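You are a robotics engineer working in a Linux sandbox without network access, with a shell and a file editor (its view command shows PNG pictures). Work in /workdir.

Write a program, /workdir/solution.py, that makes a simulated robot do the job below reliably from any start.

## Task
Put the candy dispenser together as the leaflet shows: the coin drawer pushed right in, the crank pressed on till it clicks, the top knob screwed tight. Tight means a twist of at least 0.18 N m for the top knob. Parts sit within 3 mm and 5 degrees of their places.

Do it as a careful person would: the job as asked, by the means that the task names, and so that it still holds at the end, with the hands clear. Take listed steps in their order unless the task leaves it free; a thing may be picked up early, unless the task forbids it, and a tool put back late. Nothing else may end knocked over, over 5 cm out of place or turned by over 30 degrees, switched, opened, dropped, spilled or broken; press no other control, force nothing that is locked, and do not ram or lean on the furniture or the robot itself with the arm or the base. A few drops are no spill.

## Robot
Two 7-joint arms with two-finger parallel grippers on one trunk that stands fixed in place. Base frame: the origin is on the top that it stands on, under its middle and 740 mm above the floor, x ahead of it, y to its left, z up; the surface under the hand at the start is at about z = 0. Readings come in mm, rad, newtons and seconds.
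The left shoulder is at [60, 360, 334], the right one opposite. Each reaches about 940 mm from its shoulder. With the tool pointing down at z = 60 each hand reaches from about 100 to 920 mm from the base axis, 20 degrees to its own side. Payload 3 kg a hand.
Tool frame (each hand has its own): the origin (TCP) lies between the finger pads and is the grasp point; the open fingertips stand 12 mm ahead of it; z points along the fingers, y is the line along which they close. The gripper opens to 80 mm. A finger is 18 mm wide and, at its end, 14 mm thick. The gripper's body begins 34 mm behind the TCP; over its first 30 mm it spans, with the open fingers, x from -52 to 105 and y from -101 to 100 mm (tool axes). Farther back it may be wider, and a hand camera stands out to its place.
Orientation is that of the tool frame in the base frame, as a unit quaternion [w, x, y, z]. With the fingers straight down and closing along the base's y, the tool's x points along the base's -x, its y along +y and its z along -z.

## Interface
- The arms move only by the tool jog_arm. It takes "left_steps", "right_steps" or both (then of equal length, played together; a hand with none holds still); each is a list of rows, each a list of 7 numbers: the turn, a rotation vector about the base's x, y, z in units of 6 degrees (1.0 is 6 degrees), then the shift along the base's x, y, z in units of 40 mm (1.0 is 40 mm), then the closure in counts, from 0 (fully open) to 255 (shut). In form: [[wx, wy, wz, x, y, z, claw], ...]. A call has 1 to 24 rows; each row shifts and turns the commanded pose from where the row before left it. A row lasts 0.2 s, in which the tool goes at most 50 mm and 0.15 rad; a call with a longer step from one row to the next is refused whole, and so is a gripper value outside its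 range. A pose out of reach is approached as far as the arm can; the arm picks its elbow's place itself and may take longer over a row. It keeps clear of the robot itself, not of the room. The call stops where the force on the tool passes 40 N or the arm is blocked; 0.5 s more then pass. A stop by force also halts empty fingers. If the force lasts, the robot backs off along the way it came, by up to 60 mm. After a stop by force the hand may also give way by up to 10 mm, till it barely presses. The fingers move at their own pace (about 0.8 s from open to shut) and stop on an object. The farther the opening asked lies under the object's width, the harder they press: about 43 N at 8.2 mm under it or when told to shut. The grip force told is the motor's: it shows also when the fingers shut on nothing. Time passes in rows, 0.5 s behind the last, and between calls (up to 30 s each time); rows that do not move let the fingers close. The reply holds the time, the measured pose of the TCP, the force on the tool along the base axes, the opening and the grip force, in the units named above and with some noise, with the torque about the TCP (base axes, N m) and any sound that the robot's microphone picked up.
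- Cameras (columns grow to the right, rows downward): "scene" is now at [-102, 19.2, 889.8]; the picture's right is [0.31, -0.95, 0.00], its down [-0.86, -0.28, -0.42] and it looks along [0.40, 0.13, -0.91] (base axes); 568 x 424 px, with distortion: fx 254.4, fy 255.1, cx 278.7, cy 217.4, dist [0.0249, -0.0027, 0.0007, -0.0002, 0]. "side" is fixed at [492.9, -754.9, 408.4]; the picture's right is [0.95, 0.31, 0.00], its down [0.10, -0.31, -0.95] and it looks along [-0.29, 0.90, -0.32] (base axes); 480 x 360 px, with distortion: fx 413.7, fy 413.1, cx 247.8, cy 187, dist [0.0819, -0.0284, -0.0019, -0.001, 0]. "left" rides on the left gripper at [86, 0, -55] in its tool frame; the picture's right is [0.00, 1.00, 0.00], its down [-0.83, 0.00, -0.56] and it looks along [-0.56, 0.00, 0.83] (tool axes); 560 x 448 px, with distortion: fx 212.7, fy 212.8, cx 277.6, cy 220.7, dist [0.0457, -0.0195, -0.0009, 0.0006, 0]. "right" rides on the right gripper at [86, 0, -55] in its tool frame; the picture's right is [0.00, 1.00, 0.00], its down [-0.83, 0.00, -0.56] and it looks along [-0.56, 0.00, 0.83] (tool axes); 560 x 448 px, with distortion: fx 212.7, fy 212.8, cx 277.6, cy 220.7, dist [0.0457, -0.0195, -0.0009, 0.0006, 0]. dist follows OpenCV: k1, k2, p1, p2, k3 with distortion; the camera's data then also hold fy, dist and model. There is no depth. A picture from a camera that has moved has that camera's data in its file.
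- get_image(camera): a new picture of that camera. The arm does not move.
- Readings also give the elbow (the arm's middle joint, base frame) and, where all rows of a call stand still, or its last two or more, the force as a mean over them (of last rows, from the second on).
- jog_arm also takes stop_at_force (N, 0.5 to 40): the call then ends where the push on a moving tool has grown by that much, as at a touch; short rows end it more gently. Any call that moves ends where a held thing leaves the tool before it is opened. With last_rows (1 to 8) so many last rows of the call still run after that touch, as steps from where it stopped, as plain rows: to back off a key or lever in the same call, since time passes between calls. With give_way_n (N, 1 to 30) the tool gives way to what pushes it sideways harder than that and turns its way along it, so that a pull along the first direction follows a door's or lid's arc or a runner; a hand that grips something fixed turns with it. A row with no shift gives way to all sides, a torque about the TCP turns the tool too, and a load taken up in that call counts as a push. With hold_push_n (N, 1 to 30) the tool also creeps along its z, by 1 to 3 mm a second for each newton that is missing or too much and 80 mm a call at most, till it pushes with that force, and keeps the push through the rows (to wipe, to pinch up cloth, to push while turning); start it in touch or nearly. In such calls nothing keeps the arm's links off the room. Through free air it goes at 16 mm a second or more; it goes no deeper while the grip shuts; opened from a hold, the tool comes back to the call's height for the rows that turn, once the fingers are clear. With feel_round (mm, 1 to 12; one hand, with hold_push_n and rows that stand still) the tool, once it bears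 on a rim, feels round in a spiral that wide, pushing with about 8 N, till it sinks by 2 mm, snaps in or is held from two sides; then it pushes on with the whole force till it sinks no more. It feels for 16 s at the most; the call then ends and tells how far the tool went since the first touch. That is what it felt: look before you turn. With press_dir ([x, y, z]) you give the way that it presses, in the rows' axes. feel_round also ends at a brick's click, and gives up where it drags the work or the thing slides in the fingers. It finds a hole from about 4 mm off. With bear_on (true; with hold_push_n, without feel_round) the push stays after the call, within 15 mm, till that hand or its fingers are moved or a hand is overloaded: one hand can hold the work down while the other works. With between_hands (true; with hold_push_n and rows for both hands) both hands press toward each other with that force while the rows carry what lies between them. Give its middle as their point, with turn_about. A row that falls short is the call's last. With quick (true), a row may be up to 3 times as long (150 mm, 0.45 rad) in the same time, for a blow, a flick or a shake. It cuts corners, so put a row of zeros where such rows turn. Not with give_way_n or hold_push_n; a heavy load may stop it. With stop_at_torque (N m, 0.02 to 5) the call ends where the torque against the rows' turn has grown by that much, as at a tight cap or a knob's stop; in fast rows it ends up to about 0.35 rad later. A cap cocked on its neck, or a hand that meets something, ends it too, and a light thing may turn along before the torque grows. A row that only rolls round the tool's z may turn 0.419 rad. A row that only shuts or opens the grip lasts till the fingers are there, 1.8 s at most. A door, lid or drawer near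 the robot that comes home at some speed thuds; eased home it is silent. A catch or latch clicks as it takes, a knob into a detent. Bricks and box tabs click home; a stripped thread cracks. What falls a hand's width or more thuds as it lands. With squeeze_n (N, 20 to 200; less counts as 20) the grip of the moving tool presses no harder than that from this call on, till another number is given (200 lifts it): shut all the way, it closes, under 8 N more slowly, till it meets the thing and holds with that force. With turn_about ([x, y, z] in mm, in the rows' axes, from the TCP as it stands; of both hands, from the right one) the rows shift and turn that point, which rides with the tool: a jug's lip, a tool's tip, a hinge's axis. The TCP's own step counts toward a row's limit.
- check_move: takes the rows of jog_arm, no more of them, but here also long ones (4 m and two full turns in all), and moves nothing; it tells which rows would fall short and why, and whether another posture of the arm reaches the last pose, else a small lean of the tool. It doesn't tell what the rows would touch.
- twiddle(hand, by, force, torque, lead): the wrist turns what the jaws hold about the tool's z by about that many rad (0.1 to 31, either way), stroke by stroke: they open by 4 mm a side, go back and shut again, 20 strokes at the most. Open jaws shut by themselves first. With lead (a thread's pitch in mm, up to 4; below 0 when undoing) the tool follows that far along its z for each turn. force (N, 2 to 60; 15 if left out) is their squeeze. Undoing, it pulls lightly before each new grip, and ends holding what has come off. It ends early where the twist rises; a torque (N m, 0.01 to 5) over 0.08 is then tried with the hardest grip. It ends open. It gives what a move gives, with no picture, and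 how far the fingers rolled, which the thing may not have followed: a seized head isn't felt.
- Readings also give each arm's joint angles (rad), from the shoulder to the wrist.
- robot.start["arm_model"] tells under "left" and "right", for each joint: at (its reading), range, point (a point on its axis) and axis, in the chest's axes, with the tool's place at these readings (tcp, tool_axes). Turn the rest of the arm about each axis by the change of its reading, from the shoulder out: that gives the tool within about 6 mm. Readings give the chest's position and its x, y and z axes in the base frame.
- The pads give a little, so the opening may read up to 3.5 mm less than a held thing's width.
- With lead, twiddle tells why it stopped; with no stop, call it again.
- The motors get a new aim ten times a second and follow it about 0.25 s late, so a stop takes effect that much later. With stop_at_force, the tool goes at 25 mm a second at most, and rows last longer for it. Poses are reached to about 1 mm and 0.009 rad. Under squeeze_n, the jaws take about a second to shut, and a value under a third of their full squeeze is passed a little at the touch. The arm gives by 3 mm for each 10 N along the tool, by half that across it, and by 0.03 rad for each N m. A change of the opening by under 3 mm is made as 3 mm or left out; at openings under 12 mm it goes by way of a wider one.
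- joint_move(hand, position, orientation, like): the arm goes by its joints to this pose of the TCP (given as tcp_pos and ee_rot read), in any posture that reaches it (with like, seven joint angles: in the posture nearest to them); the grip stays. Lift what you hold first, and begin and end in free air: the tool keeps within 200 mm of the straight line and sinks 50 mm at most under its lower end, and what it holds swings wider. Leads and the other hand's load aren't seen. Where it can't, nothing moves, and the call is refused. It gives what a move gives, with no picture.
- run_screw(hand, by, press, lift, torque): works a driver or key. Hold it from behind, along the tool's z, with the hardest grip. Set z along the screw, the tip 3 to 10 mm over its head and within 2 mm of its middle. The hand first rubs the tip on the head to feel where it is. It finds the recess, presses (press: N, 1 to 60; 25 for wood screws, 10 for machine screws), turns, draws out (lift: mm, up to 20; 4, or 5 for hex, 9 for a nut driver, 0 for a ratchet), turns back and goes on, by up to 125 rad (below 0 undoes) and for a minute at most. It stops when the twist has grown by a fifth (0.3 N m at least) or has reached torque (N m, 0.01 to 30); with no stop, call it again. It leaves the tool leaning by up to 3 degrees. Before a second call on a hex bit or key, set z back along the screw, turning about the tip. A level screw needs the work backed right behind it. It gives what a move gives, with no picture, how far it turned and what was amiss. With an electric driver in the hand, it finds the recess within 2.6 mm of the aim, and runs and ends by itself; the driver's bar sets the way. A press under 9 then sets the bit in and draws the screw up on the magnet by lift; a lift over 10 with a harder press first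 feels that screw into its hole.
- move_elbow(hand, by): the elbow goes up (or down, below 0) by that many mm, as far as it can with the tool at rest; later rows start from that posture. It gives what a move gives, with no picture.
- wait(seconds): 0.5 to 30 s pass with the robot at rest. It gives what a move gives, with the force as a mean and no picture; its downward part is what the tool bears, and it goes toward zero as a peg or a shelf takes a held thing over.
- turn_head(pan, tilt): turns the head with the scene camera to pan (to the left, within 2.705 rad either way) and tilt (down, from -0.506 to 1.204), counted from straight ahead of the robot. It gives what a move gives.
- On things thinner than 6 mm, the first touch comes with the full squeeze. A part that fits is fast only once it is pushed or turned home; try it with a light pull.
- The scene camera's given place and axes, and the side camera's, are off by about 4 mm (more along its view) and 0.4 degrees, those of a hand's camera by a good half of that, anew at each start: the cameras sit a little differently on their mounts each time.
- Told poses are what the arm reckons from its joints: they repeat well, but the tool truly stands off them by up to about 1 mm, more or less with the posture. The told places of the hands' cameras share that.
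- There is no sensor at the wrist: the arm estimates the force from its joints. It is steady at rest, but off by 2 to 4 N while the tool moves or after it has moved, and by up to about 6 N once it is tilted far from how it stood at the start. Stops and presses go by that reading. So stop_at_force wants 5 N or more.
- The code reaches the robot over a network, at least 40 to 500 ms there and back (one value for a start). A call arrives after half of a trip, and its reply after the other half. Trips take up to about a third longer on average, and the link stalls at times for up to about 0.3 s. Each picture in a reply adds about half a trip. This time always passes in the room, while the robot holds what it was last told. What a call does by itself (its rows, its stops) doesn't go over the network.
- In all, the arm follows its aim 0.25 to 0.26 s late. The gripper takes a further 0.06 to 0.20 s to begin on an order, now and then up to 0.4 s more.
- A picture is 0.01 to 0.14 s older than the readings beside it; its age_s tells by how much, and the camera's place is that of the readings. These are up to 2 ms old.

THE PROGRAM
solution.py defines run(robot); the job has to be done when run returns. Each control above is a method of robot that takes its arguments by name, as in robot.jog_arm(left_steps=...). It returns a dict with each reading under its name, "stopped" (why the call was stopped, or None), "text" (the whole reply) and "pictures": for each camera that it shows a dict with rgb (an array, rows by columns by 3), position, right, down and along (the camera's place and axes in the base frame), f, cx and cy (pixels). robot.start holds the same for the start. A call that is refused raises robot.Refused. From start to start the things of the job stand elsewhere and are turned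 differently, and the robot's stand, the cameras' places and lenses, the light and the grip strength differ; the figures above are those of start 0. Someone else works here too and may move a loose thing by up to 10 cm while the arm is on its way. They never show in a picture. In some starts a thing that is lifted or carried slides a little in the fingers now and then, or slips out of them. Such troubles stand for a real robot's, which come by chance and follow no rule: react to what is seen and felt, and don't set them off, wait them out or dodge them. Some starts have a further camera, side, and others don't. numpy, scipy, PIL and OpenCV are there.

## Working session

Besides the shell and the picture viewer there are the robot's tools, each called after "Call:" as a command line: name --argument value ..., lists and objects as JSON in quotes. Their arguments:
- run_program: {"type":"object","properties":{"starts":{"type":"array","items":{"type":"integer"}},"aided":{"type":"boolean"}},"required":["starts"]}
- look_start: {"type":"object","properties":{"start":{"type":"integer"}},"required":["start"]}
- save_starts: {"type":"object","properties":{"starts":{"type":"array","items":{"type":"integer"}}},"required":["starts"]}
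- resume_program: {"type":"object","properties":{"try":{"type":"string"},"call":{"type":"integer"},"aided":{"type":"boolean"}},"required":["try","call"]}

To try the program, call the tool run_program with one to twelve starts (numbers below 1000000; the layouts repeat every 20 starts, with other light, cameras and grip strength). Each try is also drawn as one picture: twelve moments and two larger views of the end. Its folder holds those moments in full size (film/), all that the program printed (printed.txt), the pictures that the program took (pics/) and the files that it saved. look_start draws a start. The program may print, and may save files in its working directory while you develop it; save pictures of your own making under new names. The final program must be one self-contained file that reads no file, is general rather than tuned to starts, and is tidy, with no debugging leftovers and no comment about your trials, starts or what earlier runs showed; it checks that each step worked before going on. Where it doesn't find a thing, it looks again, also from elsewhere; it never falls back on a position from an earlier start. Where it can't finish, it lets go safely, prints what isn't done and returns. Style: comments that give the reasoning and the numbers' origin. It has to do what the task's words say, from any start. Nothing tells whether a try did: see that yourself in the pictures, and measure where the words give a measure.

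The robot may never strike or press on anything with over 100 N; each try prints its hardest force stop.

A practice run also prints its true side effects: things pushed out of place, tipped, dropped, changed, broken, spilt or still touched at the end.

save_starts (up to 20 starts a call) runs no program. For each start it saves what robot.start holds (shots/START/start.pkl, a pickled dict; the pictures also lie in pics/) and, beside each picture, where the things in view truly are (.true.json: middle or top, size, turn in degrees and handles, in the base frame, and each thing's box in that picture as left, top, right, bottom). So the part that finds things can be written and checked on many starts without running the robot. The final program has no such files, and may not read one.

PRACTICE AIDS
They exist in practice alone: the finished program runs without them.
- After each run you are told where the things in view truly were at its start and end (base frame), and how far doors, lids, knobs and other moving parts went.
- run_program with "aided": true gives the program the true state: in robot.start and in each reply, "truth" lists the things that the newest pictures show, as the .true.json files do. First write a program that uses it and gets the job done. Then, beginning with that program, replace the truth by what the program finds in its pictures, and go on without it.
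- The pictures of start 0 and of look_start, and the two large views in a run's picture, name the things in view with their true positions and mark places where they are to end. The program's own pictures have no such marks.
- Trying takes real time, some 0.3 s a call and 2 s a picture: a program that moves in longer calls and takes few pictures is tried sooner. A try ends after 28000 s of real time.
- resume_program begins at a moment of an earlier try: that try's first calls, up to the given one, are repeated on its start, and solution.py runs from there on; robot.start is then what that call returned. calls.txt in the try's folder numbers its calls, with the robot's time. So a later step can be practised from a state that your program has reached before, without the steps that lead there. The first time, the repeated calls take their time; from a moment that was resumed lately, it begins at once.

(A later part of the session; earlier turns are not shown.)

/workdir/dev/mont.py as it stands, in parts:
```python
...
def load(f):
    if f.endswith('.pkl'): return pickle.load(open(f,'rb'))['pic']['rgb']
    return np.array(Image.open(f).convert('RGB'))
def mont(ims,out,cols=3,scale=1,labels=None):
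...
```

```bash
cd /workdir && ls -la . dev src runs && cat src/10_basics.py src/20_edges.py
```

```text
.:
total 44
drwxr-xr-x  8 agent agent 4096 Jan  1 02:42 .
drwxr-xr-x 22 root  root  4096 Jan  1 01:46 ..
drwxr-xr-x  2 agent agent 4096 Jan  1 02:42 dev
drwxr-xr-x  2 agent agent 4096 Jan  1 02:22 pics
drwxr-xr-x 10 agent agent 4096 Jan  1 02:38 runs
drwxr-xr-x 62 agent agent 4096 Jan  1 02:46 shots
-rw-r--r--  1 agent agent 5328 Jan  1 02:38 solution.py
drwxr-xr-x  2 agent agent 4096 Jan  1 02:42 src
drwxr-xr-x  3 agent agent 4096 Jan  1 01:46 start0

dev:
total 68
drwxr-xr-x 2 agent agent 4096 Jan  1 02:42 .
drwxr-xr-x 8 agent agent 4096 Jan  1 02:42 ..
-rw-r--r-- 1 agent agent 2705 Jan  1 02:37 ba.py
-rw-r--r-- 1 agent agent  272 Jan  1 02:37 ba0.npy
-rw-r--r-- 1 agent agent  272 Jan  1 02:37 ba1.npy
-rw-r--r-- 1 agent agent  657 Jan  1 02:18 e1.py
-rw-r--r-- 1 agent agent 1731 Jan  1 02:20 e2.py
-rw-r--r-- 1 agent agent 1329 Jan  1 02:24 e3.py
-rw-r--r-- 1 agent agent 2705 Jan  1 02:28 e4.py
-rw-r--r-- 1 agent agent  743 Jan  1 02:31 e5.py
-rw-r--r-- 1 agent agent 1124 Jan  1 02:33 e6.py
-rw-r--r-- 1 agent agent 1224 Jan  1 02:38 e7.py
-rw-r--r-- 1 agent agent 1820 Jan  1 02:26 geo.py
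-rw-r--r-- 1 agent agent 1643 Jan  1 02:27 kin.py
-rw-r--r-- 1 agent agent  745 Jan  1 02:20 mont.py
-rw-r--r-- 1 agent agent 1029 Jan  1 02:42 vis.py
-rw-r--r-- 1 agent agent 2461 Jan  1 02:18 xlib.py

runs:
total 40
drwxr-xr-x 10 agent agent 4096 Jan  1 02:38 .
drwxr-xr-x  8 agent agent 4096 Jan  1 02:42 ..
drwxr-xr-x  3 agent agent 4096 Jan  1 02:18 002_start1
drwxr-xr-x  4 agent agent 4096 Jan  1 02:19 003_start2
drwxr-xr-x  4 agent agent 4096 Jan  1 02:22 004_start2
drwxr-xr-x  4 agent agent 4096 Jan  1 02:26 005_start4
drwxr-xr-x  4 agent agent 4096 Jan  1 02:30 006_start6
drwxr-xr-x  4 agent agent 4096 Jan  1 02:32 007_start6
drwxr-xr-x  4 agent agent 4096 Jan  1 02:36 008_start3
drwxr-xr-x  4 agent agent 4096 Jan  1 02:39 009_start6

src:
total 28
drwxr-xr-x 2 agent agent  4096 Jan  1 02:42 .
drwxr-xr-x 8 agent agent  4096 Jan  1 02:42 ..
-rw-r--r-- 1 agent agent  2879 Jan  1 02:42 10_basics.py
-rw-r--r-- 1 agent agent 14142 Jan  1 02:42 20_edges.py
import math

import cv2
import numpy as np
from scipy.spatial.transform import Rotation

# Lengths are in mm, angles in rad, forces in N. A pose is a 4 x 4 matrix.

DEG = math.pi / 180
UP = np.array([0.0, 0.0, 1.0])
HANDS = ("left", "right")


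class Trouble(Exception):
    """A step did not work. The caller tries again, or gives up safely."""


def turn(vector):
    return Rotation.from_rotvec(vector).as_matrix()


def turn_vector(matrix):
    return Rotation.from_matrix(matrix).as_rotvec()


def spin(angle):
    """The turn about z."""
    return turn([0.0, 0.0, angle])


def pose(position=(0.0, 0.0, 0.0), rotation=None):
    result = np.eye(4)
    result[:3, 3] = position
    if rotation is not None:
        result[:3, :3] = rotation
    return result


def inverse(frame):
    return pose(-frame[:3, :3].T @ frame[:3, 3], frame[:3, :3].T)


def carry(frame, points):
    """Points given in `frame`, expressed in the frame that `frame` is given in."""
    return np.asarray(points, float) @ frame[:3, :3].T + frame[:3, 3]


def shifted(frame, shift):
    """The same orientation, moved by `shift` along the outer axes."""
    return pose(frame[:3, 3] + shift, frame[:3, :3])


def nudged(frame, change):
    """Moved by change[:3] and turned by change[3:], both along its own axes."""
    return frame @ pose(change[:3], turn(change[3:]))


def between(start, end, share):
    """A pose on the straight way from `start` to `end`."""
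    swing = turn_vector(end[:3, :3] @ start[:3, :3].T)
    return pose(start[:3, 3] + share * (end[:3, 3] - start[:3, 3]), turn(share * swing) @ start[:3, :3])


def apart(first, second):
    """The distance and the angle between two poses."""
    return (float(np.linalg.norm(first[:3, 3] - second[:3, 3])),
            float(np.linalg.norm(turn_vector(first[:3, :3].T @ second[:3, :3]))))


def unit(vectors):
    vectors = np.asarray(vectors, float)
    return vectors / np.maximum(np.linalg.norm(vectors, axis=-1, keepdims=True), 1e-9)


def level(angle):
    """The level unit vector with that bearing."""
    return np.array([math.cos(angle), math.sin(angle), 0.0])


def bearing(vector):
    return math.atan2(vector[1], vector[0])


def wrap(angle, period=2 * math.pi):
    return (angle + period / 2) % period - period / 2


def tilt_of(frame):
    """How far the frame's z leans from upright."""
    return math.acos(max(-1.0, min(1.0, frame[2, 2])))


def tool_pose(position, heading, lean=0.0):
    """A tool pose with the camera's side towards `heading` and the jaws closing level.

    With lean 0 the fingers point down. A positive lean swings them towards the
    camera's side, which raises the camera till it looks down on them from above;
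    a negative one lowers the camera till it looks at them from behind.
    """
    return pose(position, spin(heading) @ turn([0.0, -lean, 0.0]) @ np.diag([1.0, -1.0, -1.0]))


# ---------------------------------------------------------------------------
# Measuring in pictures: a model's edges are laid on the picture and pulled onto it
# ---------------------------------------------------------------------------

# How red, green and blue change from the inner side of an edge to its outer side.
DARK = (0.33, 0.34, 0.33)      # a dark thing on lighter ground
LIGHT = (-0.33, -0.34, -0.33)
RED = (-0.5, 0.5, 0.0)
YELLOW = (-0.4, -0.1, 0.5)
METAL = (-0.9, 0.8, -0.2)      # a face that mirrors the room, beside the green of the table
ANY = (0.0, 0.0, 0.0)          # a change of any kind


class Edges:
    """Sample points on a thing's edges, in its own frame.

    `out` points from the inner side across the edge. `faces` holds the normals
    of the two faces that meet there. An outline edge counts only where just one
    of them is turned to the camera, a crease wherever one is.
    """

    FIELDS = ("point", "along", "out", "colour", "faces", "crease")

    def __init__(self, point, along, out, colour, faces, crease):
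        count = len(point)
        self.point = np.asarray(point, float)
        self.along, self.out, self.colour = (
            np.broadcast_to(np.asarray(item, float), (count, 3)) for item in (along, out, colour))
        self.faces = np.broadcast_to(np.asarray(faces, float), (count, 2, 3))
        self.crease = np.broadcast_to(crease, (count,))

    def __add__(self, other):
        return Edges(*(np.concatenate([getattr(self, name), getattr(other, name)]) for name in self.FIELDS))

    def only(self, keep):
        return Edges(*(getattr(self, name)[keep] for name in self.FIELDS))

    def placed(self, frame):
        rotation = frame[:3, :3].T
        return Edges(carry(frame, self.point), self.along @ rotation, self.out @ rotation,
                     self.colour, self.faces @ rotation, self.crease)

    def facing(self, eye):
        """Those that show from `eye`; outline edges get the `out` that leaves the thing."""
        lit = np.einsum("nfk,nk->nf", self.faces, eye - self.point) > 0
        outline = lit[:, 0] != lit[:, 1]
        out = np.where(self.crease[:, None], self.out, self.faces.sum(1))
        edges = Edges(self.point, self.along, out, self.colour, self.faces, self.crease)
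        return edges.only(np.where(self.crease, lit.any(1), outline))


def join(parts):
    parts = list(parts)
    return sum(parts[1:], parts[0])


def line(start, end, face, out, colour, crease=True, step=2.0):
    """A straight edge of the face with normal `face`, whose neighbour has the normal `out`."""
    start, end = np.asarray(start, float), np.asarray(end, float)
    count = max(2, round(np.linalg.norm(end - start) / step))
    share = (np.arange(count)[:, None] + 0.5) / count
    faces = (face, face) if crease else (face, out)
    return Edges(start + share * (end - start), unit(end - start), out, colour, faces, crease)


def circle(radius, z, colour, crease=True, inner=False, top=True, span=(0.0, 2 * math.pi), step=3.0):
    """The rim of a level face round the z axis; `inner` if the face lies outside it."""
    count = max(round((span[1] - span[0]) * radius / step), round((span[1] - span[0]) * 2.5), 2)
    angle = span[0] + (span[1] - span[0]) * (np.arange(count) + 0.5) / count
    radial = np.stack([np.cos(angle), np.sin(angle), 0 * angle], 1)
    out = -radial if inner else radial
    face = np.broadcast_to(UP if top else -UP, out.shape)
    return Edges(radius * radial + z * UP, np.cross(UP, radial), out, colour,
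                 np.stack([face, face if crease else out], 1), crease)


def box_outline(low, high, colour, trim=1.0):
    """The twelve edges of a box, as outline edges, without their last `trim` mm."""
    axes, bounds, parts = np.eye(3), np.array([low, high], float), []
    for k in range(3):
        i, j = (k + 1) % 3, (k + 2) % 3
        for a in (0, 1):
            for b in (0, 1):
                foot = axes[i] * bounds[a, i] + axes[j] * bounds[b, j]
                parts.append(line(foot + axes[k] * (low[k] + trim), foot + axes[k] * (high[k] - trim),
                                  axes[i] * (2 * a - 1), axes[j] * (2 * b - 1), colour, crease=False))
    return join(parts)


def behind_box(points, eye, low, high):
    """Which of the points a box hides from `eye`."""
    way = eye - points
    way = np.where(np.abs(way) < 1e-9, 1e-9, way)
    first, second = (np.asarray(low) - points) / way, (np.asarray(high) - points) / way
    enter, leave = np.minimum(first, second).max(1), np.maximum(first, second).min(1)
    return (enter < leave) & (leave > 0.01) & (enter < 1)


def behind_drum(points, eye, radius, bottom, top):
    """Which of the points an upright cylinder round the z axis hides from `eye`."""
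    way = eye - points
    rise = np.where(np.abs(way[:, 2]) < 1e-9, 1e-9, way[:, 2])
    ends = np.stack([(bottom - points[:, 2]) / rise, (top - points[:, 2]) / rise])
    enter, leave = np.maximum(ends.min(0), 0.01), np.minimum(ends.max(0), 1.0)
    nearest = -(points[:, :2] * way[:, :2]).sum(1) / np.maximum((way[:, :2] ** 2).sum(1), 1e-9)
    share = np.clip(nearest, enter, leave)
    return (enter < leave) & (np.linalg.norm(points[:, :2] + share[:, None] * way[:, :2], axis=1) < radius)


class View:
    """A picture with its lens and the pose of its camera (x right, y down, z ahead)."""

    def __init__(self, picture, camera, tool=None, gap=None):
        self.rgb = picture["rgb"]
        self.smooth = cv2.GaussianBlur(self.rgb.astype(np.float32), (0, 0), 0.6)
        self.focal = np.array([picture["f"], picture.get("fy", picture["f"])])
        self.centre = np.array([picture["cx"], picture["cy"]])
        self.dist = np.array(picture.get("dist", [0.0] * 5), float)
        self.camera, self.tool, self.gap = camera, tool, gap
        self.blocked = []   # further things in the way: functions of (points, eye)

    @property
    def eye(self):
        return self.camera[:3, 3]

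    def pixels(self, points):
        """Where the points show; far outside the picture for those beside or behind the camera."""
        local = (np.asarray(points, float) - self.eye) @ self.camera[:3, :3]
        depth = np.maximum(local[..., 2], 1e-3)
        x, y = local[..., 0] / depth, local[..., 1] / depth
        square = np.minimum(x * x + y * y, 3.2)   # the lens's polynomial holds only to the corners
        k1, k2, p1, p2, k3 = self.dist
        gain = 1 + square * (k1 + square * (k2 + square * k3))
        flat = np.stack([x * gain + 2 * p1 * x * y + p2 * (square + 2 * x * x),
                         y * gain + p1 * (square + 2 * y * y) + 2 * p2 * x * y], -1)
        return np.clip(flat * self.focal + self.centre, -2e4, 2e4)

    def inside(self, pixels, border=3):
        height, width = self.rgb.shape[:2]
        return ((pixels >= border) & (pixels < [width - border, height - border])).all(-1)

    def sample(self, pixels, image=None):
        grid = np.asarray(pixels, np.float32)
        return cv2.remap(self.smooth if image is None else image, grid[..., 0], grid[..., 1],
                         cv2.INTER_LINEAR, borderMode=cv2.BORDER_REPLICATE)

    def hidden(self, points, margin=1.0):
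        """Which of the points lie behind the camera's own hand or another known thing."""
        result = np.zeros(len(points), bool)
        if self.tool is not None:
            to_tool = inverse(self.tool)
            local, eye = carry(to_tool, points), carry(to_tool, self.eye)
            for low, high in hand_boxes(self.gap):
                result |= behind_box(local, eye, low - margin, high + margin)
        for blocks in self.blocked:
            result |= blocks(points, self.eye)
        return result

    def normals(self, edges):
        """The pixels of the edge points, and the unit vectors across the edges there, outwards."""
        pixels = self.pixels(edges.point)
        along = unit(self.pixels(edges.point + 0.1 * edges.along) - pixels)
        across = np.stack([along[:, 1], -along[:, 0]], 1)
        outward = ((self.pixels(edges.point + 0.1 * edges.out) - pixels) * across).sum(1)
        return pixels, across * np.where(outward < 0, -1.0, 1.0)[:, None]

    def find_edges(self, pixels, across, colour, reach):
        """For each point, how many pixels off the edge lies (within `reach`), and its contrast."""
        steps = np.arange(-reach - 1.0, reach + 1.01, 0.5)
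        along = across[:, ::-1] * [1.0, -1.0]
        grid = pixels[:, None] + steps[None, :, None] * across[:, None]
        profile = sum(self.sample(grid + side * along[:, None]) for side in (-1.0, 0.0, 1.0)) / 3
        slope = profile[:, 2:] - profile[:, :-2]
        strength = np.where(colour.any(1)[:, None], np.einsum("nsk,nk->ns", slope, colour),
                            np.linalg.norm(slope, axis=2) / math.sqrt(3))
        middle = strength[:, 1:-1]
        peak = (middle >= strength[:, :-2]) & (middle >= strength[:, 2:])
        # Of two edges of like contrast, the nearer one is taken.
        best = np.argmax(np.where(peak, middle, 0.0) * (1 - 0.5 * (steps[2:-2] / reach) ** 2), 1)
        rows = np.arange(len(pixels))
        before, top, after = (strength[rows, best + k] for k in range(3))
        vertex = 0.25 * (before - after) / np.minimum(before - 2 * top + after, -1e-6)
        return steps[best + 2] + np.clip(vertex, -0.5, 0.5), np.where(peak[rows, best], np.maximum(top, 0), 0.0)


class Fit:
    """A fitted pose. `support` is the share of the edge points in view that lie on an edge."""

    def __init__(self, frame, support, count):
        self.frame, self.support, self.count = frame, support, count


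def fit(views, shape, guess, spread, reach=(6, 4, 2.5, 1.5, 1.5), faint=6.0, own_hand=True):
    """The pose near `guess` at which the edges of `shape` lie best on those in the views.

    shape(eye) gives the edges that show from a point of the thing's own frame.
    `spread` is how far the guess may be off: three shifts and three turns along its
    own axes, 0 for what is known. `reach` is the width of the search in each round,
    in pixels, and `faint` the contrast below which an edge counts for less.
    """
    spread = np.maximum(np.asarray(spread, float), 1e-6)
    change, support, count = np.zeros(6), 0.0, 0
    for width in reach:
        frame = nudged(guess, change)
        slopes, offsets, trust = [], [], []
        for view in views:
            local = shape(carry(inverse(frame), view.eye))
            edges = local.placed(frame)
            keep = view.inside(view.pixels(edges.point))
            if own_hand:
                keep &= ~view.hidden(edges.point)
            if not keep.any():
                continue
            local, edges = local.only(keep), edges.only(keep)
            pixels, across = view.normals(edges)
            offset, contrast = view.find_edges(pixels, across, edges.colour, width)
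            moves = [view.pixels(carry(nudged(guess, change + 1e-3 * step), local.point)) - pixels
                     for step in np.eye(6)]
            slopes.append(np.stack([(move * across).sum(1) / 1e-3 for move in moves], 1))
            offsets.append(offset)
            trust.append(np.minimum(contrast / faint, 1.0) ** 2)
        if not slopes:
            return Fit(frame, 0.0, 0)
        slopes, offsets, trust = np.concatenate(slopes), np.concatenate(offsets), np.concatenate(trust)
        step = np.zeros(6)
        for scale in np.geomspace(width, max(width / 5, 0.35), 6):
            # Neighbouring points share their errors, so each counts as good to a pixel only.
            weight = trust / (1 + ((offsets - slopes @ step) / scale) ** 2) ** 2
            step = np.linalg.solve((slopes.T * weight) @ slopes + np.diag(spread ** -2.0),
                                   (slopes.T * weight) @ offsets - change / spread ** 2)
        change += step
        support = float(np.mean(trust * (np.abs(offsets - slopes @ step) < 0.8)))
        count = len(offsets)
    return Fit(nudged(guess, change), support, count)


# ---------------------------------------------------------------------------
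# The hand's own shape, and where its camera truly sits
# ---------------------------------------------------------------------------

# The hand camera in the tool frame, as the robot tells it on average.
MOUNT = pose([85.6, 0.0, -54.6], np.array([[0.0, -0.8273, -0.5618], [1.0, 0.0, 0.0], [0.0, -0.5618, 0.8273]]))


def hand_boxes(gap):
    """The body and the fingers as they show to the hand's camera: boxes in the tool frame."""
    boxes = [(np.array([-21.0, -102.0, -100.0]), np.array([21.0, 102.0, -34.0]))]
    for inner, outer, back, front in ((0.0, 15.0, -6.0, 10.5), (8.0, 21.0, -14.0, -6.0), (12.0, 27.0, -34.0, -14.0)):
        for side in (-1, 1):
            near, far = sorted((side * (gap / 2 + inner), side * (gap / 2 + outer)))
            boxes.append((np.array([-9.0, near, back]), np.array([9.0, far, front])))
    return boxes


FINGER = dict(pad=9.5, out=14.6, tip=10.0, back=-5.6, knee_y=15.6, knee_z=-6.3, top_y=26.3, top_z=-22.5, top2=26.3)


def finger_edges(gap, F=FINGER):
    """The edges of both fingers that face the camera, measured in many pictures of the hand."""
    parts = []
    for side in (-1, 1):
        def at(y, z, x=9.0):
            return x, side * (gap / 2 + y), z
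        face, outward = (1.0, 0.0, 0.0), (0.0, side, 0.0)
        parts += [
            line(at(F["pad"], -4.5), at(F["pad"], 9.0), face, outward, DARK, step=0.5),      # black pad | white finger
            line(at(F["out"], -4.5), at(F["out"], 9.0), face, outward, ANY, step=1.0),
            line(at(2.0, F["tip"]), at(8.5, F["tip"]), face, UP, DARK, step=0.7),          # the pad's end
            line(at(10.5, F["tip"]), at(13.5, F["tip"]), face, UP, ANY, step=0.5),
            line(at(8.5, F["back"], 7.5), at(8.5, F["back"], -7.5), face, (0.0, side, -1.0), DARK, step=0.7),
            line(at(F["knee_y"] + 1, F["knee_z"] - 1.5), at(F["top_y"] - 1, F["top_z"] + 1.5), face, outward, ANY, step=1.0),
            line(at(F["top2"], -24.0), at(F["top2"], -30.0), face, outward, ANY, step=1.0),
        ]
    return join(parts)
```

```bash
cd /workdir && cat dev/xlib.py dev/kin.py dev/geo.py dev/mont.py dev/vis.py dev/e7.py
```

```text
import numpy as np, cv2, pickle, json, time
from scipy.spatial.transform import Rotation as Rot
def q2R(q): return Rot.from_quat([q[1],q[2],q[3],q[0]]).as_matrix()
def R2q(R):
    x,y,z,w=Rot.from_matrix(R).as_quat(); return [float(w),float(x),float(y),float(z)]
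def unit(v):
    v=np.asarray(v,float); return v/np.linalg.norm(v)
def Rz(a): return Rot.from_rotvec([0,0,a]).as_matrix()
def Ry(a): return Rot.from_rotvec([0,a,0]).as_matrix()
def Rx(a): return Rot.from_rotvec([a,0,0]).as_matrix()
DOWN=np.diag([-1.,1,-1])
CAMP=np.array([86.,0,-55]); CAMA=np.arctan2(0.5618,0.8273)
D=np.radians
class X:
    def __init__(s,robot):
        s.r=robot; s.last=robot.start; s.claw={'left':0,'right':0}; s.n=0
        for h in s.claw: s.claw[h]=0 if s.last[h+'_finger_gap']>78 else 255
    def pose(s,h): return np.array(s.last[h+'_tcp_pos'],float),q2R(s.last[h+'_ee_rot'])
    def rows(s,h,p,R,step=45,rstep=0.14,claw=None):
        p0,R0=s.pose(h)
        if R is None: R=R0
        dp=np.asarray(p,float)-p0; w=Rot.from_matrix(R@R0.T).as_rotvec()
        n=max(1,int(np.ceil(max(np.linalg.norm(dp)/step,np.linalg.norm(w)/rstep))))
        c=s.claw[h] if claw is None else claw
        return [[*(w/n/D(6)).tolist(),*(dp/n/40).tolist(),c]]*n
    def jog(s,h,rows,**k):
        for i in range(0,len(rows),24):
            s.last=s.r.jog_arm(**{h+'_steps':rows[i:i+24]},**k)
            if s.last['stopped']: print('STOP',s.last['stopped']); break
        return s.last
    def go(s,h,p,R=None,step=45,rstep=0.14,**k):
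        r=s.jog(h,s.rows(h,p,R,step,rstep),**k)
        e=np.linalg.norm(s.pose(h)[0]-p)
        if e>3: print('go err',h,np.round(p),s.pose(h)[0])
        return r
    def grip(s,h,gap,**k):
        s.claw[h]=float(np.clip(255*(1-gap/80),0,255))
        return s.jog(h,[[0,0,0,0,0,0,s.claw[h]]],**k)
    def pic(s,cam,name):
        r=s.r.get_image(camera=cam); p=r['pictures'][cam]
        pickle.dump(dict(pic=p,reply={k:v for k,v in r.items() if k!='pictures'},last={k:v for k,v in s.last.items() if k!='pictures'}),open(name+'.pkl','wb'))
        return p
    def look_pose(s,target,dist,az,el):
        # camera looks at target from dist, heading az, depression el
        R=Rz(az)@Ry(-(np.pi/2-CAMA-el))@DOWN
        al=np.array([np.cos(az)*np.cos(el),np.sin(az)*np.cos(el),-np.sin(el)])
        c=np.asarray(target,float)-dist*al
        return c-R@CAMP,R
    def truth(s,r=None):
        return {t['name']:t for t in (r or s.last)['truth']}
import numpy as np
from scipy.spatial.transform import Rotation as Rot
class Kin:
    def __init__(s,start,hand):
        m=start['arm_model'][hand]; C=np.array(start['chest axes'],float).T; o=np.array(start['chest position'],float)
        s.q0=np.array(m['at']); s.lo,s.hi=np.array(m['range']).T
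        s.pt=np.array(m['point'])@C.T+o; a=np.array(m['axis'])@C.T; s.ax=a/np.linalg.norm(a,axis=1,keepdims=True)
        s.tcp=C@m['tcp']+o; s.R0=Rot.from_matrix(C@np.array(m['tool_axes']).T).as_matrix()
        s.K=np.array([[[0,-z,y],[z,0,-x],[-y,x,0]] for x,y,z in s.ax]); s.K2=s.K@s.K
    def fk(s,q):
        q=np.atleast_2d(q); d=q-s.q0; n=len(q)
        R=np.broadcast_to(np.eye(3),(n,3,3)); t=np.zeros((n,3)); P=np.empty((n,7,3)); A=np.empty((n,7,3))
        for j in range(7):
            P[:,j]=R@s.pt[j]+t; A[:,j]=R@s.ax[j]
            R=R@(np.eye(3)+np.sin(d[:,j,None,None])*s.K[j]+(1-np.cos(d[:,j,None,None]))*s.K2[j])
            t=P[:,j]-R@s.pt[j]
        return R@s.tcp+t,R@s.R0,P,A
    def ik(s,p,R,q,iters=40,margin=0.0):
        q=np.array(np.atleast_2d(q),float)
        for _ in range(iters):
            pc,Rc,P,A=s.fk(q)
            e=np.concatenate([(p-pc)/300,Rot.from_matrix(R@Rc.transpose(0,2,1)).as_rotvec()],1)
            err=np.linalg.norm(e,axis=1)
            if err.max()<1e-4: break
            J=np.concatenate([np.cross(A,pc[:,None]-P)/300,A],2).transpose(0,2,1)
            e=e*np.minimum(1,0.5/np.maximum(err,1e-9))[:,None]
            dq=(J.transpose(0,2,1)@np.linalg.solve(J@J.transpose(0,2,1)+1e-3*np.eye(6),e[...,None]))[...,0]
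            q=np.clip(q+dq,s.lo+margin,s.hi-margin)
        return q,err
import numpy as np, cv2, pickle
def K_of(p): return np.array([[p['f'],0,p['cx']],[0,p['fy'],p['cy']],[0,0,1]])
def Rc(p):
    M=np.array([p['right'],p['down'],p['along']],float); u,s,v=np.linalg.svd(M); return u@v
def proj(p,P):
    P=np.asarray(P,float); c=(P-p['position'])@Rc(p).T
    x=c[...,0]/c[...,2]; y=c[...,1]/c[...,2]; k1,k2,p1,p2,k3=p['dist']; r=x*x+y*y
    g=1+k1*r+k2*r*r+k3*r**3
    return np.stack([p['f']*(x*g+2*p1*x*y+p2*(r+2*x*x))+p['cx'],p['fy']*(y*g+p1*(r+2*y*y)+2*p2*x*y)+p['cy']],-1)
def ray(p,uv):
    n=cv2.undistortPoints(np.asarray(uv,float).reshape(-1,1,2),K_of(p),np.asarray(p['dist'],float)).reshape(-1,2)
    d=np.c_[n,np.ones(len(n))]@Rc(p); return d/np.linalg.norm(d,axis=1,keepdims=True)
def ortho(p,o,a,b,ar,br,s,grid=None):
    "plane o + a*u + b*v; u right, v up"
    u=np.arange(ar[0],ar[1],s); v=np.arange(br[1],br[0],-s)
    P=np.asarray(o,float)+u[None,:,None]*np.asarray(a,float)+v[:,None,None]*np.asarray(b,float)
    m=proj(p,P).astype(np.float32)
    im=cv2.remap(p['rgb'],m[...,0],m[...,1],cv2.INTER_CUBIC)
    if grid:
        ov=im.copy()
        for g in np.arange(np.ceil(ar[0]/grid)*grid,ar[1],grid):
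            X=int(round((g-ar[0])/s)); cv2.line(ov,(X,0),(X,im.shape[0]),(0,255,255),1)
        for g in np.arange(np.ceil(br[0]/grid)*grid,br[1],grid):
            Y=int(round((br[1]-g)/s)); cv2.line(ov,(0,Y),(im.shape[1],Y),(0,255,255),1)
        im=cv2.addWeighted(im,0.72,ov,0.28,0)
        for g in np.arange(np.ceil(ar[0]/grid/2)*grid*2,ar[1],grid*2): cv2.putText(im,'%g'%g,(int((g-ar[0])/s)-8,im.shape[0]-4),0,0.35,(255,255,0),1)
        for g in np.arange(np.ceil(br[0]/grid/2)*grid*2,br[1],grid*2): cv2.putText(im,'%g'%g,(0,int((br[1]-g)/s)+4),0,0.35,(255,255,0),1)
    return im
def L(f): return pickle.load(open(f if f.endswith('.pkl') else f+'.pkl','rb'))
import sys,pickle,numpy as np,cv2
from PIL import Image
def load(f):
    if f.endswith('.pkl'): return pickle.load(open(f,'rb'))['pic']['rgb']
    return np.array(Image.open(f).convert('RGB'))
def mont(ims,out,cols=3,scale=1,labels=None):
    ims=[cv2.resize(i,None,fx=scale,fy=scale,interpolation=cv2.INTER_CUBIC) if scale!=1 else i.copy() for i in ims]
    h=max(i.shape[0] for i in ims); w=max(i.shape[1] for i in ims)
    rows=(len(ims)+cols-1)//cols
    W=np.zeros((rows*h,cols*w,3),np.uint8)
    for k,i in enumerate(ims):
        i=np.ascontiguousarray(i)
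        if labels: cv2.putText(i,str(labels[k]),(3,14),0,0.5,(255,255,0),1)
        W[k//cols*h:k//cols*h+i.shape[0],k%cols*w:k%cols*w+i.shape[1]]=i
    Image.fromarray(W).save(out)
import sys,glob,pickle,json; sys.path.insert(0,'/workdir/dev')
from mont import mont
for _f in sorted(glob.glob('/workdir/src/*.py')): exec(compile(open(_f).read(),_f,'exec'))
np.set_printoptions(precision=2,suppress=True,linewidth=200)
def draw(view,shape,frame,size=None,scale=4,hide=True,flip=True,extra=()):
    e=shape(carry(inverse(frame),view.eye)).placed(frame)
    if hide: e=e.only(~view.hidden(e.point))
    px=view.pixels(e.point); px=px[view.inside(px)]
    if len(px)==0: px=np.array([view.centre])
    c=(px.min(0)+px.max(0))/2; r=max((px.max(0)-px.min(0)).max()/2*1.2,20)
    S=size or int(2*r*scale); s=S/(2*r)
    M=np.array([[s,0,S/2-s*c[0]],[0,s,S/2-s*c[1]]])
    im=cv2.warpAffine(view.rgb,M,(S,S),flags=cv2.INTER_CUBIC)
    for p in px@M[:,:2].T+M[:,2]: cv2.circle(im,(int(p[0]*16),int(p[1]*16)),16,(0,255,255),-1,cv2.LINE_AA,4)
    return im[::-1,::-1].copy() if flip else im
def told(pic): return pose(pic['position'],Rotation.from_matrix(np.array([pic['right'],pic['down'],pic['along']]).T).as_matrix())
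def run(robot):
    x=X(robot); np.set_printoptions(precision=2,suppress=True,linewidth=200)
    x.go('left',[400,450,450],DOWN)
    h='right'; k=Kin(robot.start,h)
    def jm(p,R,seed):
        q,e=k.ik(np.array(p,float),R,seed,80,0.1); t=x.last['clock']
        try: x.last=robot.joint_move(hand=h,position=list(p),orientation=R2q(R),like=q[0].tolist())
        except robot.Refused as ex: print('REFUSED',ex); return
        print('want',q[0],e,'got',np.array(x.last[h+'_joint angles']),x.last[h+'_tcp_pos'],x.last['clock']-t,x.last['stopped'])
        for i in range(2):
            x.jog(h,[[0]*7]*5); print('  still',np.array(x.last[h+'_joint angles']))
        x.go(h,np.array(p)+[0,0,-30]); x.go(h,np.array(p)); print('  jog',np.array(x.last[h+'_joint angles']))
    jm([350,-300,420],DOWN,[0,0,0,2.2,0,1,0]); print(x.last['text'])
    jm([350,-300,420],DOWN,[1.2,-0.5,-1.2,2.2,0,1,0])
    jm([350,-300,420],Rz(D(180))@DOWN,[0,0,0,2.2,0,1,-3])
    jm([330,-50,400],Rz(D(-90))@Ry(D(45))@DOWN,[0.5,0.5,0.5,2.2,0,1,-2])
    jm([330,-50,400],Rz(D(-90))@Ry(D(45))@DOWN,[-0.3,0.8,1.2,2.2,0,1,2])
    jm([100,-180,400],Rz(D(90))@DOWN,[1.2,0,0,2.6,0,1,0])
    jm([330,-600,380],Rz(D(0))@Ry(D(45))@DOWN,[-0.7,0,0,2.6,0,1,0])
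```

View /workdir/start0/pics/000_scene.png

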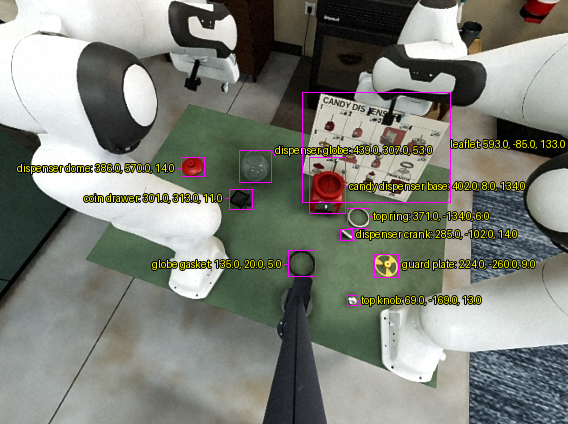

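```bash
cd /workdir && ls runs/003_start2 runs/003_start2/pics runs/004_start2 runs/006_start6 && cat > /tmp/m.py <<'E'
import sys; sys.path.insert(0,'/workdir/dev')
from mont import *
import glob
fs=['front_0','front_1','front_2','top_0','top_1','drawer_0']
mont([load('runs/004_start2/%s.pkl'%f)[::-1,::-1] for f in fs],'/tmp/a.png',3,1,fs)
fs=['crank_0','crank_1','crank_2','knob_0','ring_0','gasket_0','guard_0','dome_0','globe_0','globe_1','drawer_1','wheel_0']
mont([load('runs/004_start2/%s.pkl'%f)[::-1,::-1][74:374,105:455] for f in fs],'/tmp/b.png',4,1.2,fs)
E
python3 /tmp/m.py; cat shots/6/pics/000_scene.true.json | head -80; cat dev/e4.py dev/e5.py
```

```text
runs/003_start2:
calls.txt
film
film.png
leaf_0_-145.pkl
leaf_0_-50.pkl
leaf_0_140.pkl
leaf_0_45.pkl
leaf_1_-145.pkl
leaf_1_-50.pkl
leaf_2_-145.pkl
leaf_2_-50.pkl
pics
printed.txt
solution.py

runs/003_start2/pics:
000_left.json
000_left.png
000_right.json
000_right.png
000_scene.json
000_scene.png
000_side.json
000_side.png
003_right.json
003_right.png
005_right.json
005_right.png
008_right.json
008_right.png
010_right.json
010_right.png
012_right.json
012_right.png
014_right.json
014_right.png
017_right.json
017_right.png
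019_right.json
019_right.png

runs/004_start2:
calls.txt
crank_0.pkl
crank_1.pkl
crank_2.pkl
crank_3.pkl
dome_0.pkl
dome_1.pkl
drawer_0.pkl
drawer_1.pkl
drawer_2.pkl
film
film.png
front_0.pkl
front_1.pkl
front_2.pkl
gasket_0.pkl
gasket_1.pkl
globe_0.pkl
globe_1.pkl
guard_0.pkl
guard_1.pkl
knob_0.pkl
knob_1.pkl
pics
printed.txt
ring_0.pkl
ring_1.pkl
solution.py
top_0.pkl
top_1.pkl
wheel_0.pkl
wheel_1.pkl

runs/006_start6:
calls.txt
film
film.png
pics
printed.txt
rod0.pkl
rod1.pkl
rod2.pkl
rod3.pkl
s0.pkl
s1.pkl
s2.pkl
solution.py
w0.pkl
w1.pkl
w2.pkl
{"time_s": 0.0, "things": [{"name": "candy dispenser base", "centre": [330.0, -2.0, 134.0], "size": [112.0, 117.0, 268.0], "yaw": 1.0, "tilt": 0, "foot_top_z": [0.0, 268.0], "box": [268, 171, 303, 227]}, {"name": "dispensing wheel", "centre": [141.0, -73.0, 11.0], "size": [79.0, 79.0, 22.0], "yaw": 64.0, "tilt": 0, "foot_top_z": [0.0, 22.0], "box": [293, 253, 318, 278]}, {"name": "guard plate", "centre": [298.0, -438.0, 9.0], "size": [79.0, 79.0, 18.0], "yaw": 171.0, "tilt": 0, "foot_top_z": [0.0, 18.0], "box": [397, 216, 421, 236]}, {"name": "globe gasket", "centre": [384.0, -301.0, 5.0], "size": [96.0, 96.0, 10.0], "yaw": -19.0, "tilt": 0, "foot_top_z": [0.0, 10.0], "box": [354, 191, 382, 215]}, {"name": "dispenser globe", "centre": [199.0, 156.0, 53.0], "size": [121.0, 121.0, 105.0], "yaw": 155.0, "tilt": 0, "foot_top_z": [0.0, 105.0], "box": [217, 223, 255, 261]}, {"name": "top ring", "centre": [476.0, 19.0, 6.0], "size": [82.0, 82.0, 11.0], "yaw": 19.0, "tilt": 0, "foot_top_z": [0.0, 11.0], "box": [271, 169, 293, 186]}, {"name": "dispenser dome", "centre": [418.0, 368.0, 14.0], "size": [91.0, 91.0, 28.0], "yaw": -49.0, "tilt": 0, "foot_top_z": [0.0, 28.0], "box": [176, 179, 201, 200]}, {"name": "coin drawer", "centre": [198.0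, 449.0, 11.0], "size": [68.0, 81.0, 22.0], "yaw": -158.0, "tilt": 0, "foot_top_z": [0.0, 22.0], "box": [152, 231, 166, 241]}, {"name": "dispenser crank", "centre": [226.0, -242.0, 9.0], "size": [46.0, 18.0, 28.0], "yaw": 22.0, "tilt": 101, "foot_top_z": [-3.0, 20.0], "box": [350, 236, 361, 249]}, {"name": "top knob", "centre": [230.0, -135.0, 13.0], "size": [28.0, 28.0, 25.0], "yaw": -139.0, "tilt": 0, "foot_top_z": [0.0, 25.0], "box": [320, 235, 328, 244]}, {"name": "leaflet", "centre": [566.0, -272.0, 133.0], "size": [420.0, 193.0, 265.0], "yaw": -88.0, "tilt": 0, "foot_top_z": [0.0, 265.0], "box": [302, 97, 439, 183]}]}def run(robot):
    x=X(robot); T=x.truth(robot.start)
    x.go('right',[400,-350,450],DOWN)
    x.go('left',[560,480,300],DOWN)
    r=robot.check_move(left_steps=[[0,0,0,0,0,-5,0],[0,-12,0,0,0,0,0],[0,0,0,20,0,0,0]]); print(r)
    for tilt in [0,-15,-25,-35,20,30,40,50,60,70,80]:
        R=Ry(D(tilt))@DOWN
        t=D(tilt)
        zs=max(12*np.cos(t)+9*abs(np.sin(t)), 52*np.sin(t)-34*np.cos(t), -105*np.sin(t)-34*np.cos(t), 75*np.sin(t)-110*np.cos(t))+10
        c=np.array([530,500,0.]) if tilt>=0 else np.array([640,500,0.])
        x.go('left',c+[0,0,100],R)
        x.go('left',c+[0,0,zs],R,step=20)
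        r=x.jog('left',x.rows('left',c+[0,0,-5],R,step=3),stop_at_force=8)
        print('tilt',tilt,r['left_tcp_pos'],r['left_wrist_force'],r['left_moment'],r['left_joint angles'])
        x.go('left',c+[0,0,100],R)
    x.go('left',[500,450,350],DOWN)
    h='left'
    for i in range(3):
        p=x.pic(h,'s%d'%i); print(p['position'],p['along'],x.last['left_tcp_pos'],x.last['left_ee_rot']); x.last=robot.wait(seconds=0.5)
    b=np.array(T['candy dispenser base']['centre'],float); f=D(T['candy dispenser base']['yaw']-90); n=np.array([np.cos(f),np.sin(f),0])
    rod=b-2.5*n
    k=Kin(robot.start,h)
    x.go(h,[rod[0],rod[1],340],DOWN); x.pic(h,'rod0')
    x.go(h,[rod[0],rod[1],250],DOWN,step=15); x.pic(h,'rod1')
    x.last=robot.wait(seconds=1); print('before',x.last['left_wrist_force'])
    r=x.grip(h,0); print(r['left_finger_gap'],r['left_grip_force'],r['left_wrist_force']); x.pic(h,'rod2')
    x.go(h,[rod[0],rod[1],262],DOWN,step=3)
    x.last=robot.wait(seconds=1); print('lifted',x.last['left_wrist_force'],x.last['left_tcp_pos'],x.last['left_moment'])
    x.pic(h,'rod3'); print(x.truth(robot.get_image(camera='side'))['candy dispenser base'])
    x.go(h,[rod[0],rod[1],262],Rz(D(45))@DOWN)
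    print(x.truth(robot.get_image(camera='side'))['candy dispenser base'])
    x.go(h,[rod[0],rod[1],262],DOWN)
    x.go(h,[rod[0],rod[1],250],DOWN,step=3)
    x.last=robot.wait(seconds=1); print('down',x.last['left_wrist_force'])
    x.grip(h,80)
    x.go(h,[rod[0],rod[1],340],DOWN)
    x.last=robot.wait(seconds=1); print('free',x.last['left_wrist_force'])
    print(x.truth(robot.get_image(camera='side'))['candy dispenser base'])
    # wheel drop with the right hand
    x.go('left',[400,400,400],DOWN)
    h='right'; w=np.array(T['dispensing wheel']['centre'],float)
    R=Rz(D(45))@DOWN
    x.go(h,[w[0]+60,w[1]-100,330],R);x.go(h,[w[0],w[1],150],R); x.pic(h,'w0'); x.go(h,[w[0],w[1],24],R,step=15); x.pic(h,'w1')
    r=x.grip(h,0); print(r['right_finger_gap'],r['right_grip_force'])
    x.go(h,[w[0],w[1],320],R); x.pic(h,'w2')
    print(x.truth(robot.get_image(camera='side')))
def run(robot):
    x=X(robot); x.last=robot.wait(seconds=0.5); h='right'; x.claw[h]=255
    R=Rz(D(45))@DOWN
    x.go(h,[330,1.0,305],R)
    r=x.jog(h,x.rows(h,[330,1.0,280],R,step=2),stop_at_force=6); print(r['right_tcp_pos'])
    x.pic(h,'a')
    if r['stopped']:
        r=x.jog(h,[[0,0,0,0,0,0,255]]*3,hold_push_n=6,feel_round=4); print(r['text'])
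    p,_=x.pose(h); x.pic(h,'b')
    r=x.jog(h,x.rows(h,[p[0],p[1],245],R,step=2),stop_at_force=6); print(r['right_tcp_pos'],r['right_wrist_force'])
    x.pic(h,'c')
    r=x.grip(h,40); print(r['text'])
    x.last=robot.wait(seconds=1); print(x.last['text'])
    x.pic(h,'d')
    x.go(h,[p[0],p[1],330],R); x.pic(h,'e')
    print(x.truth(robot.get_image(camera='side'))['dispensing wheel'])
```

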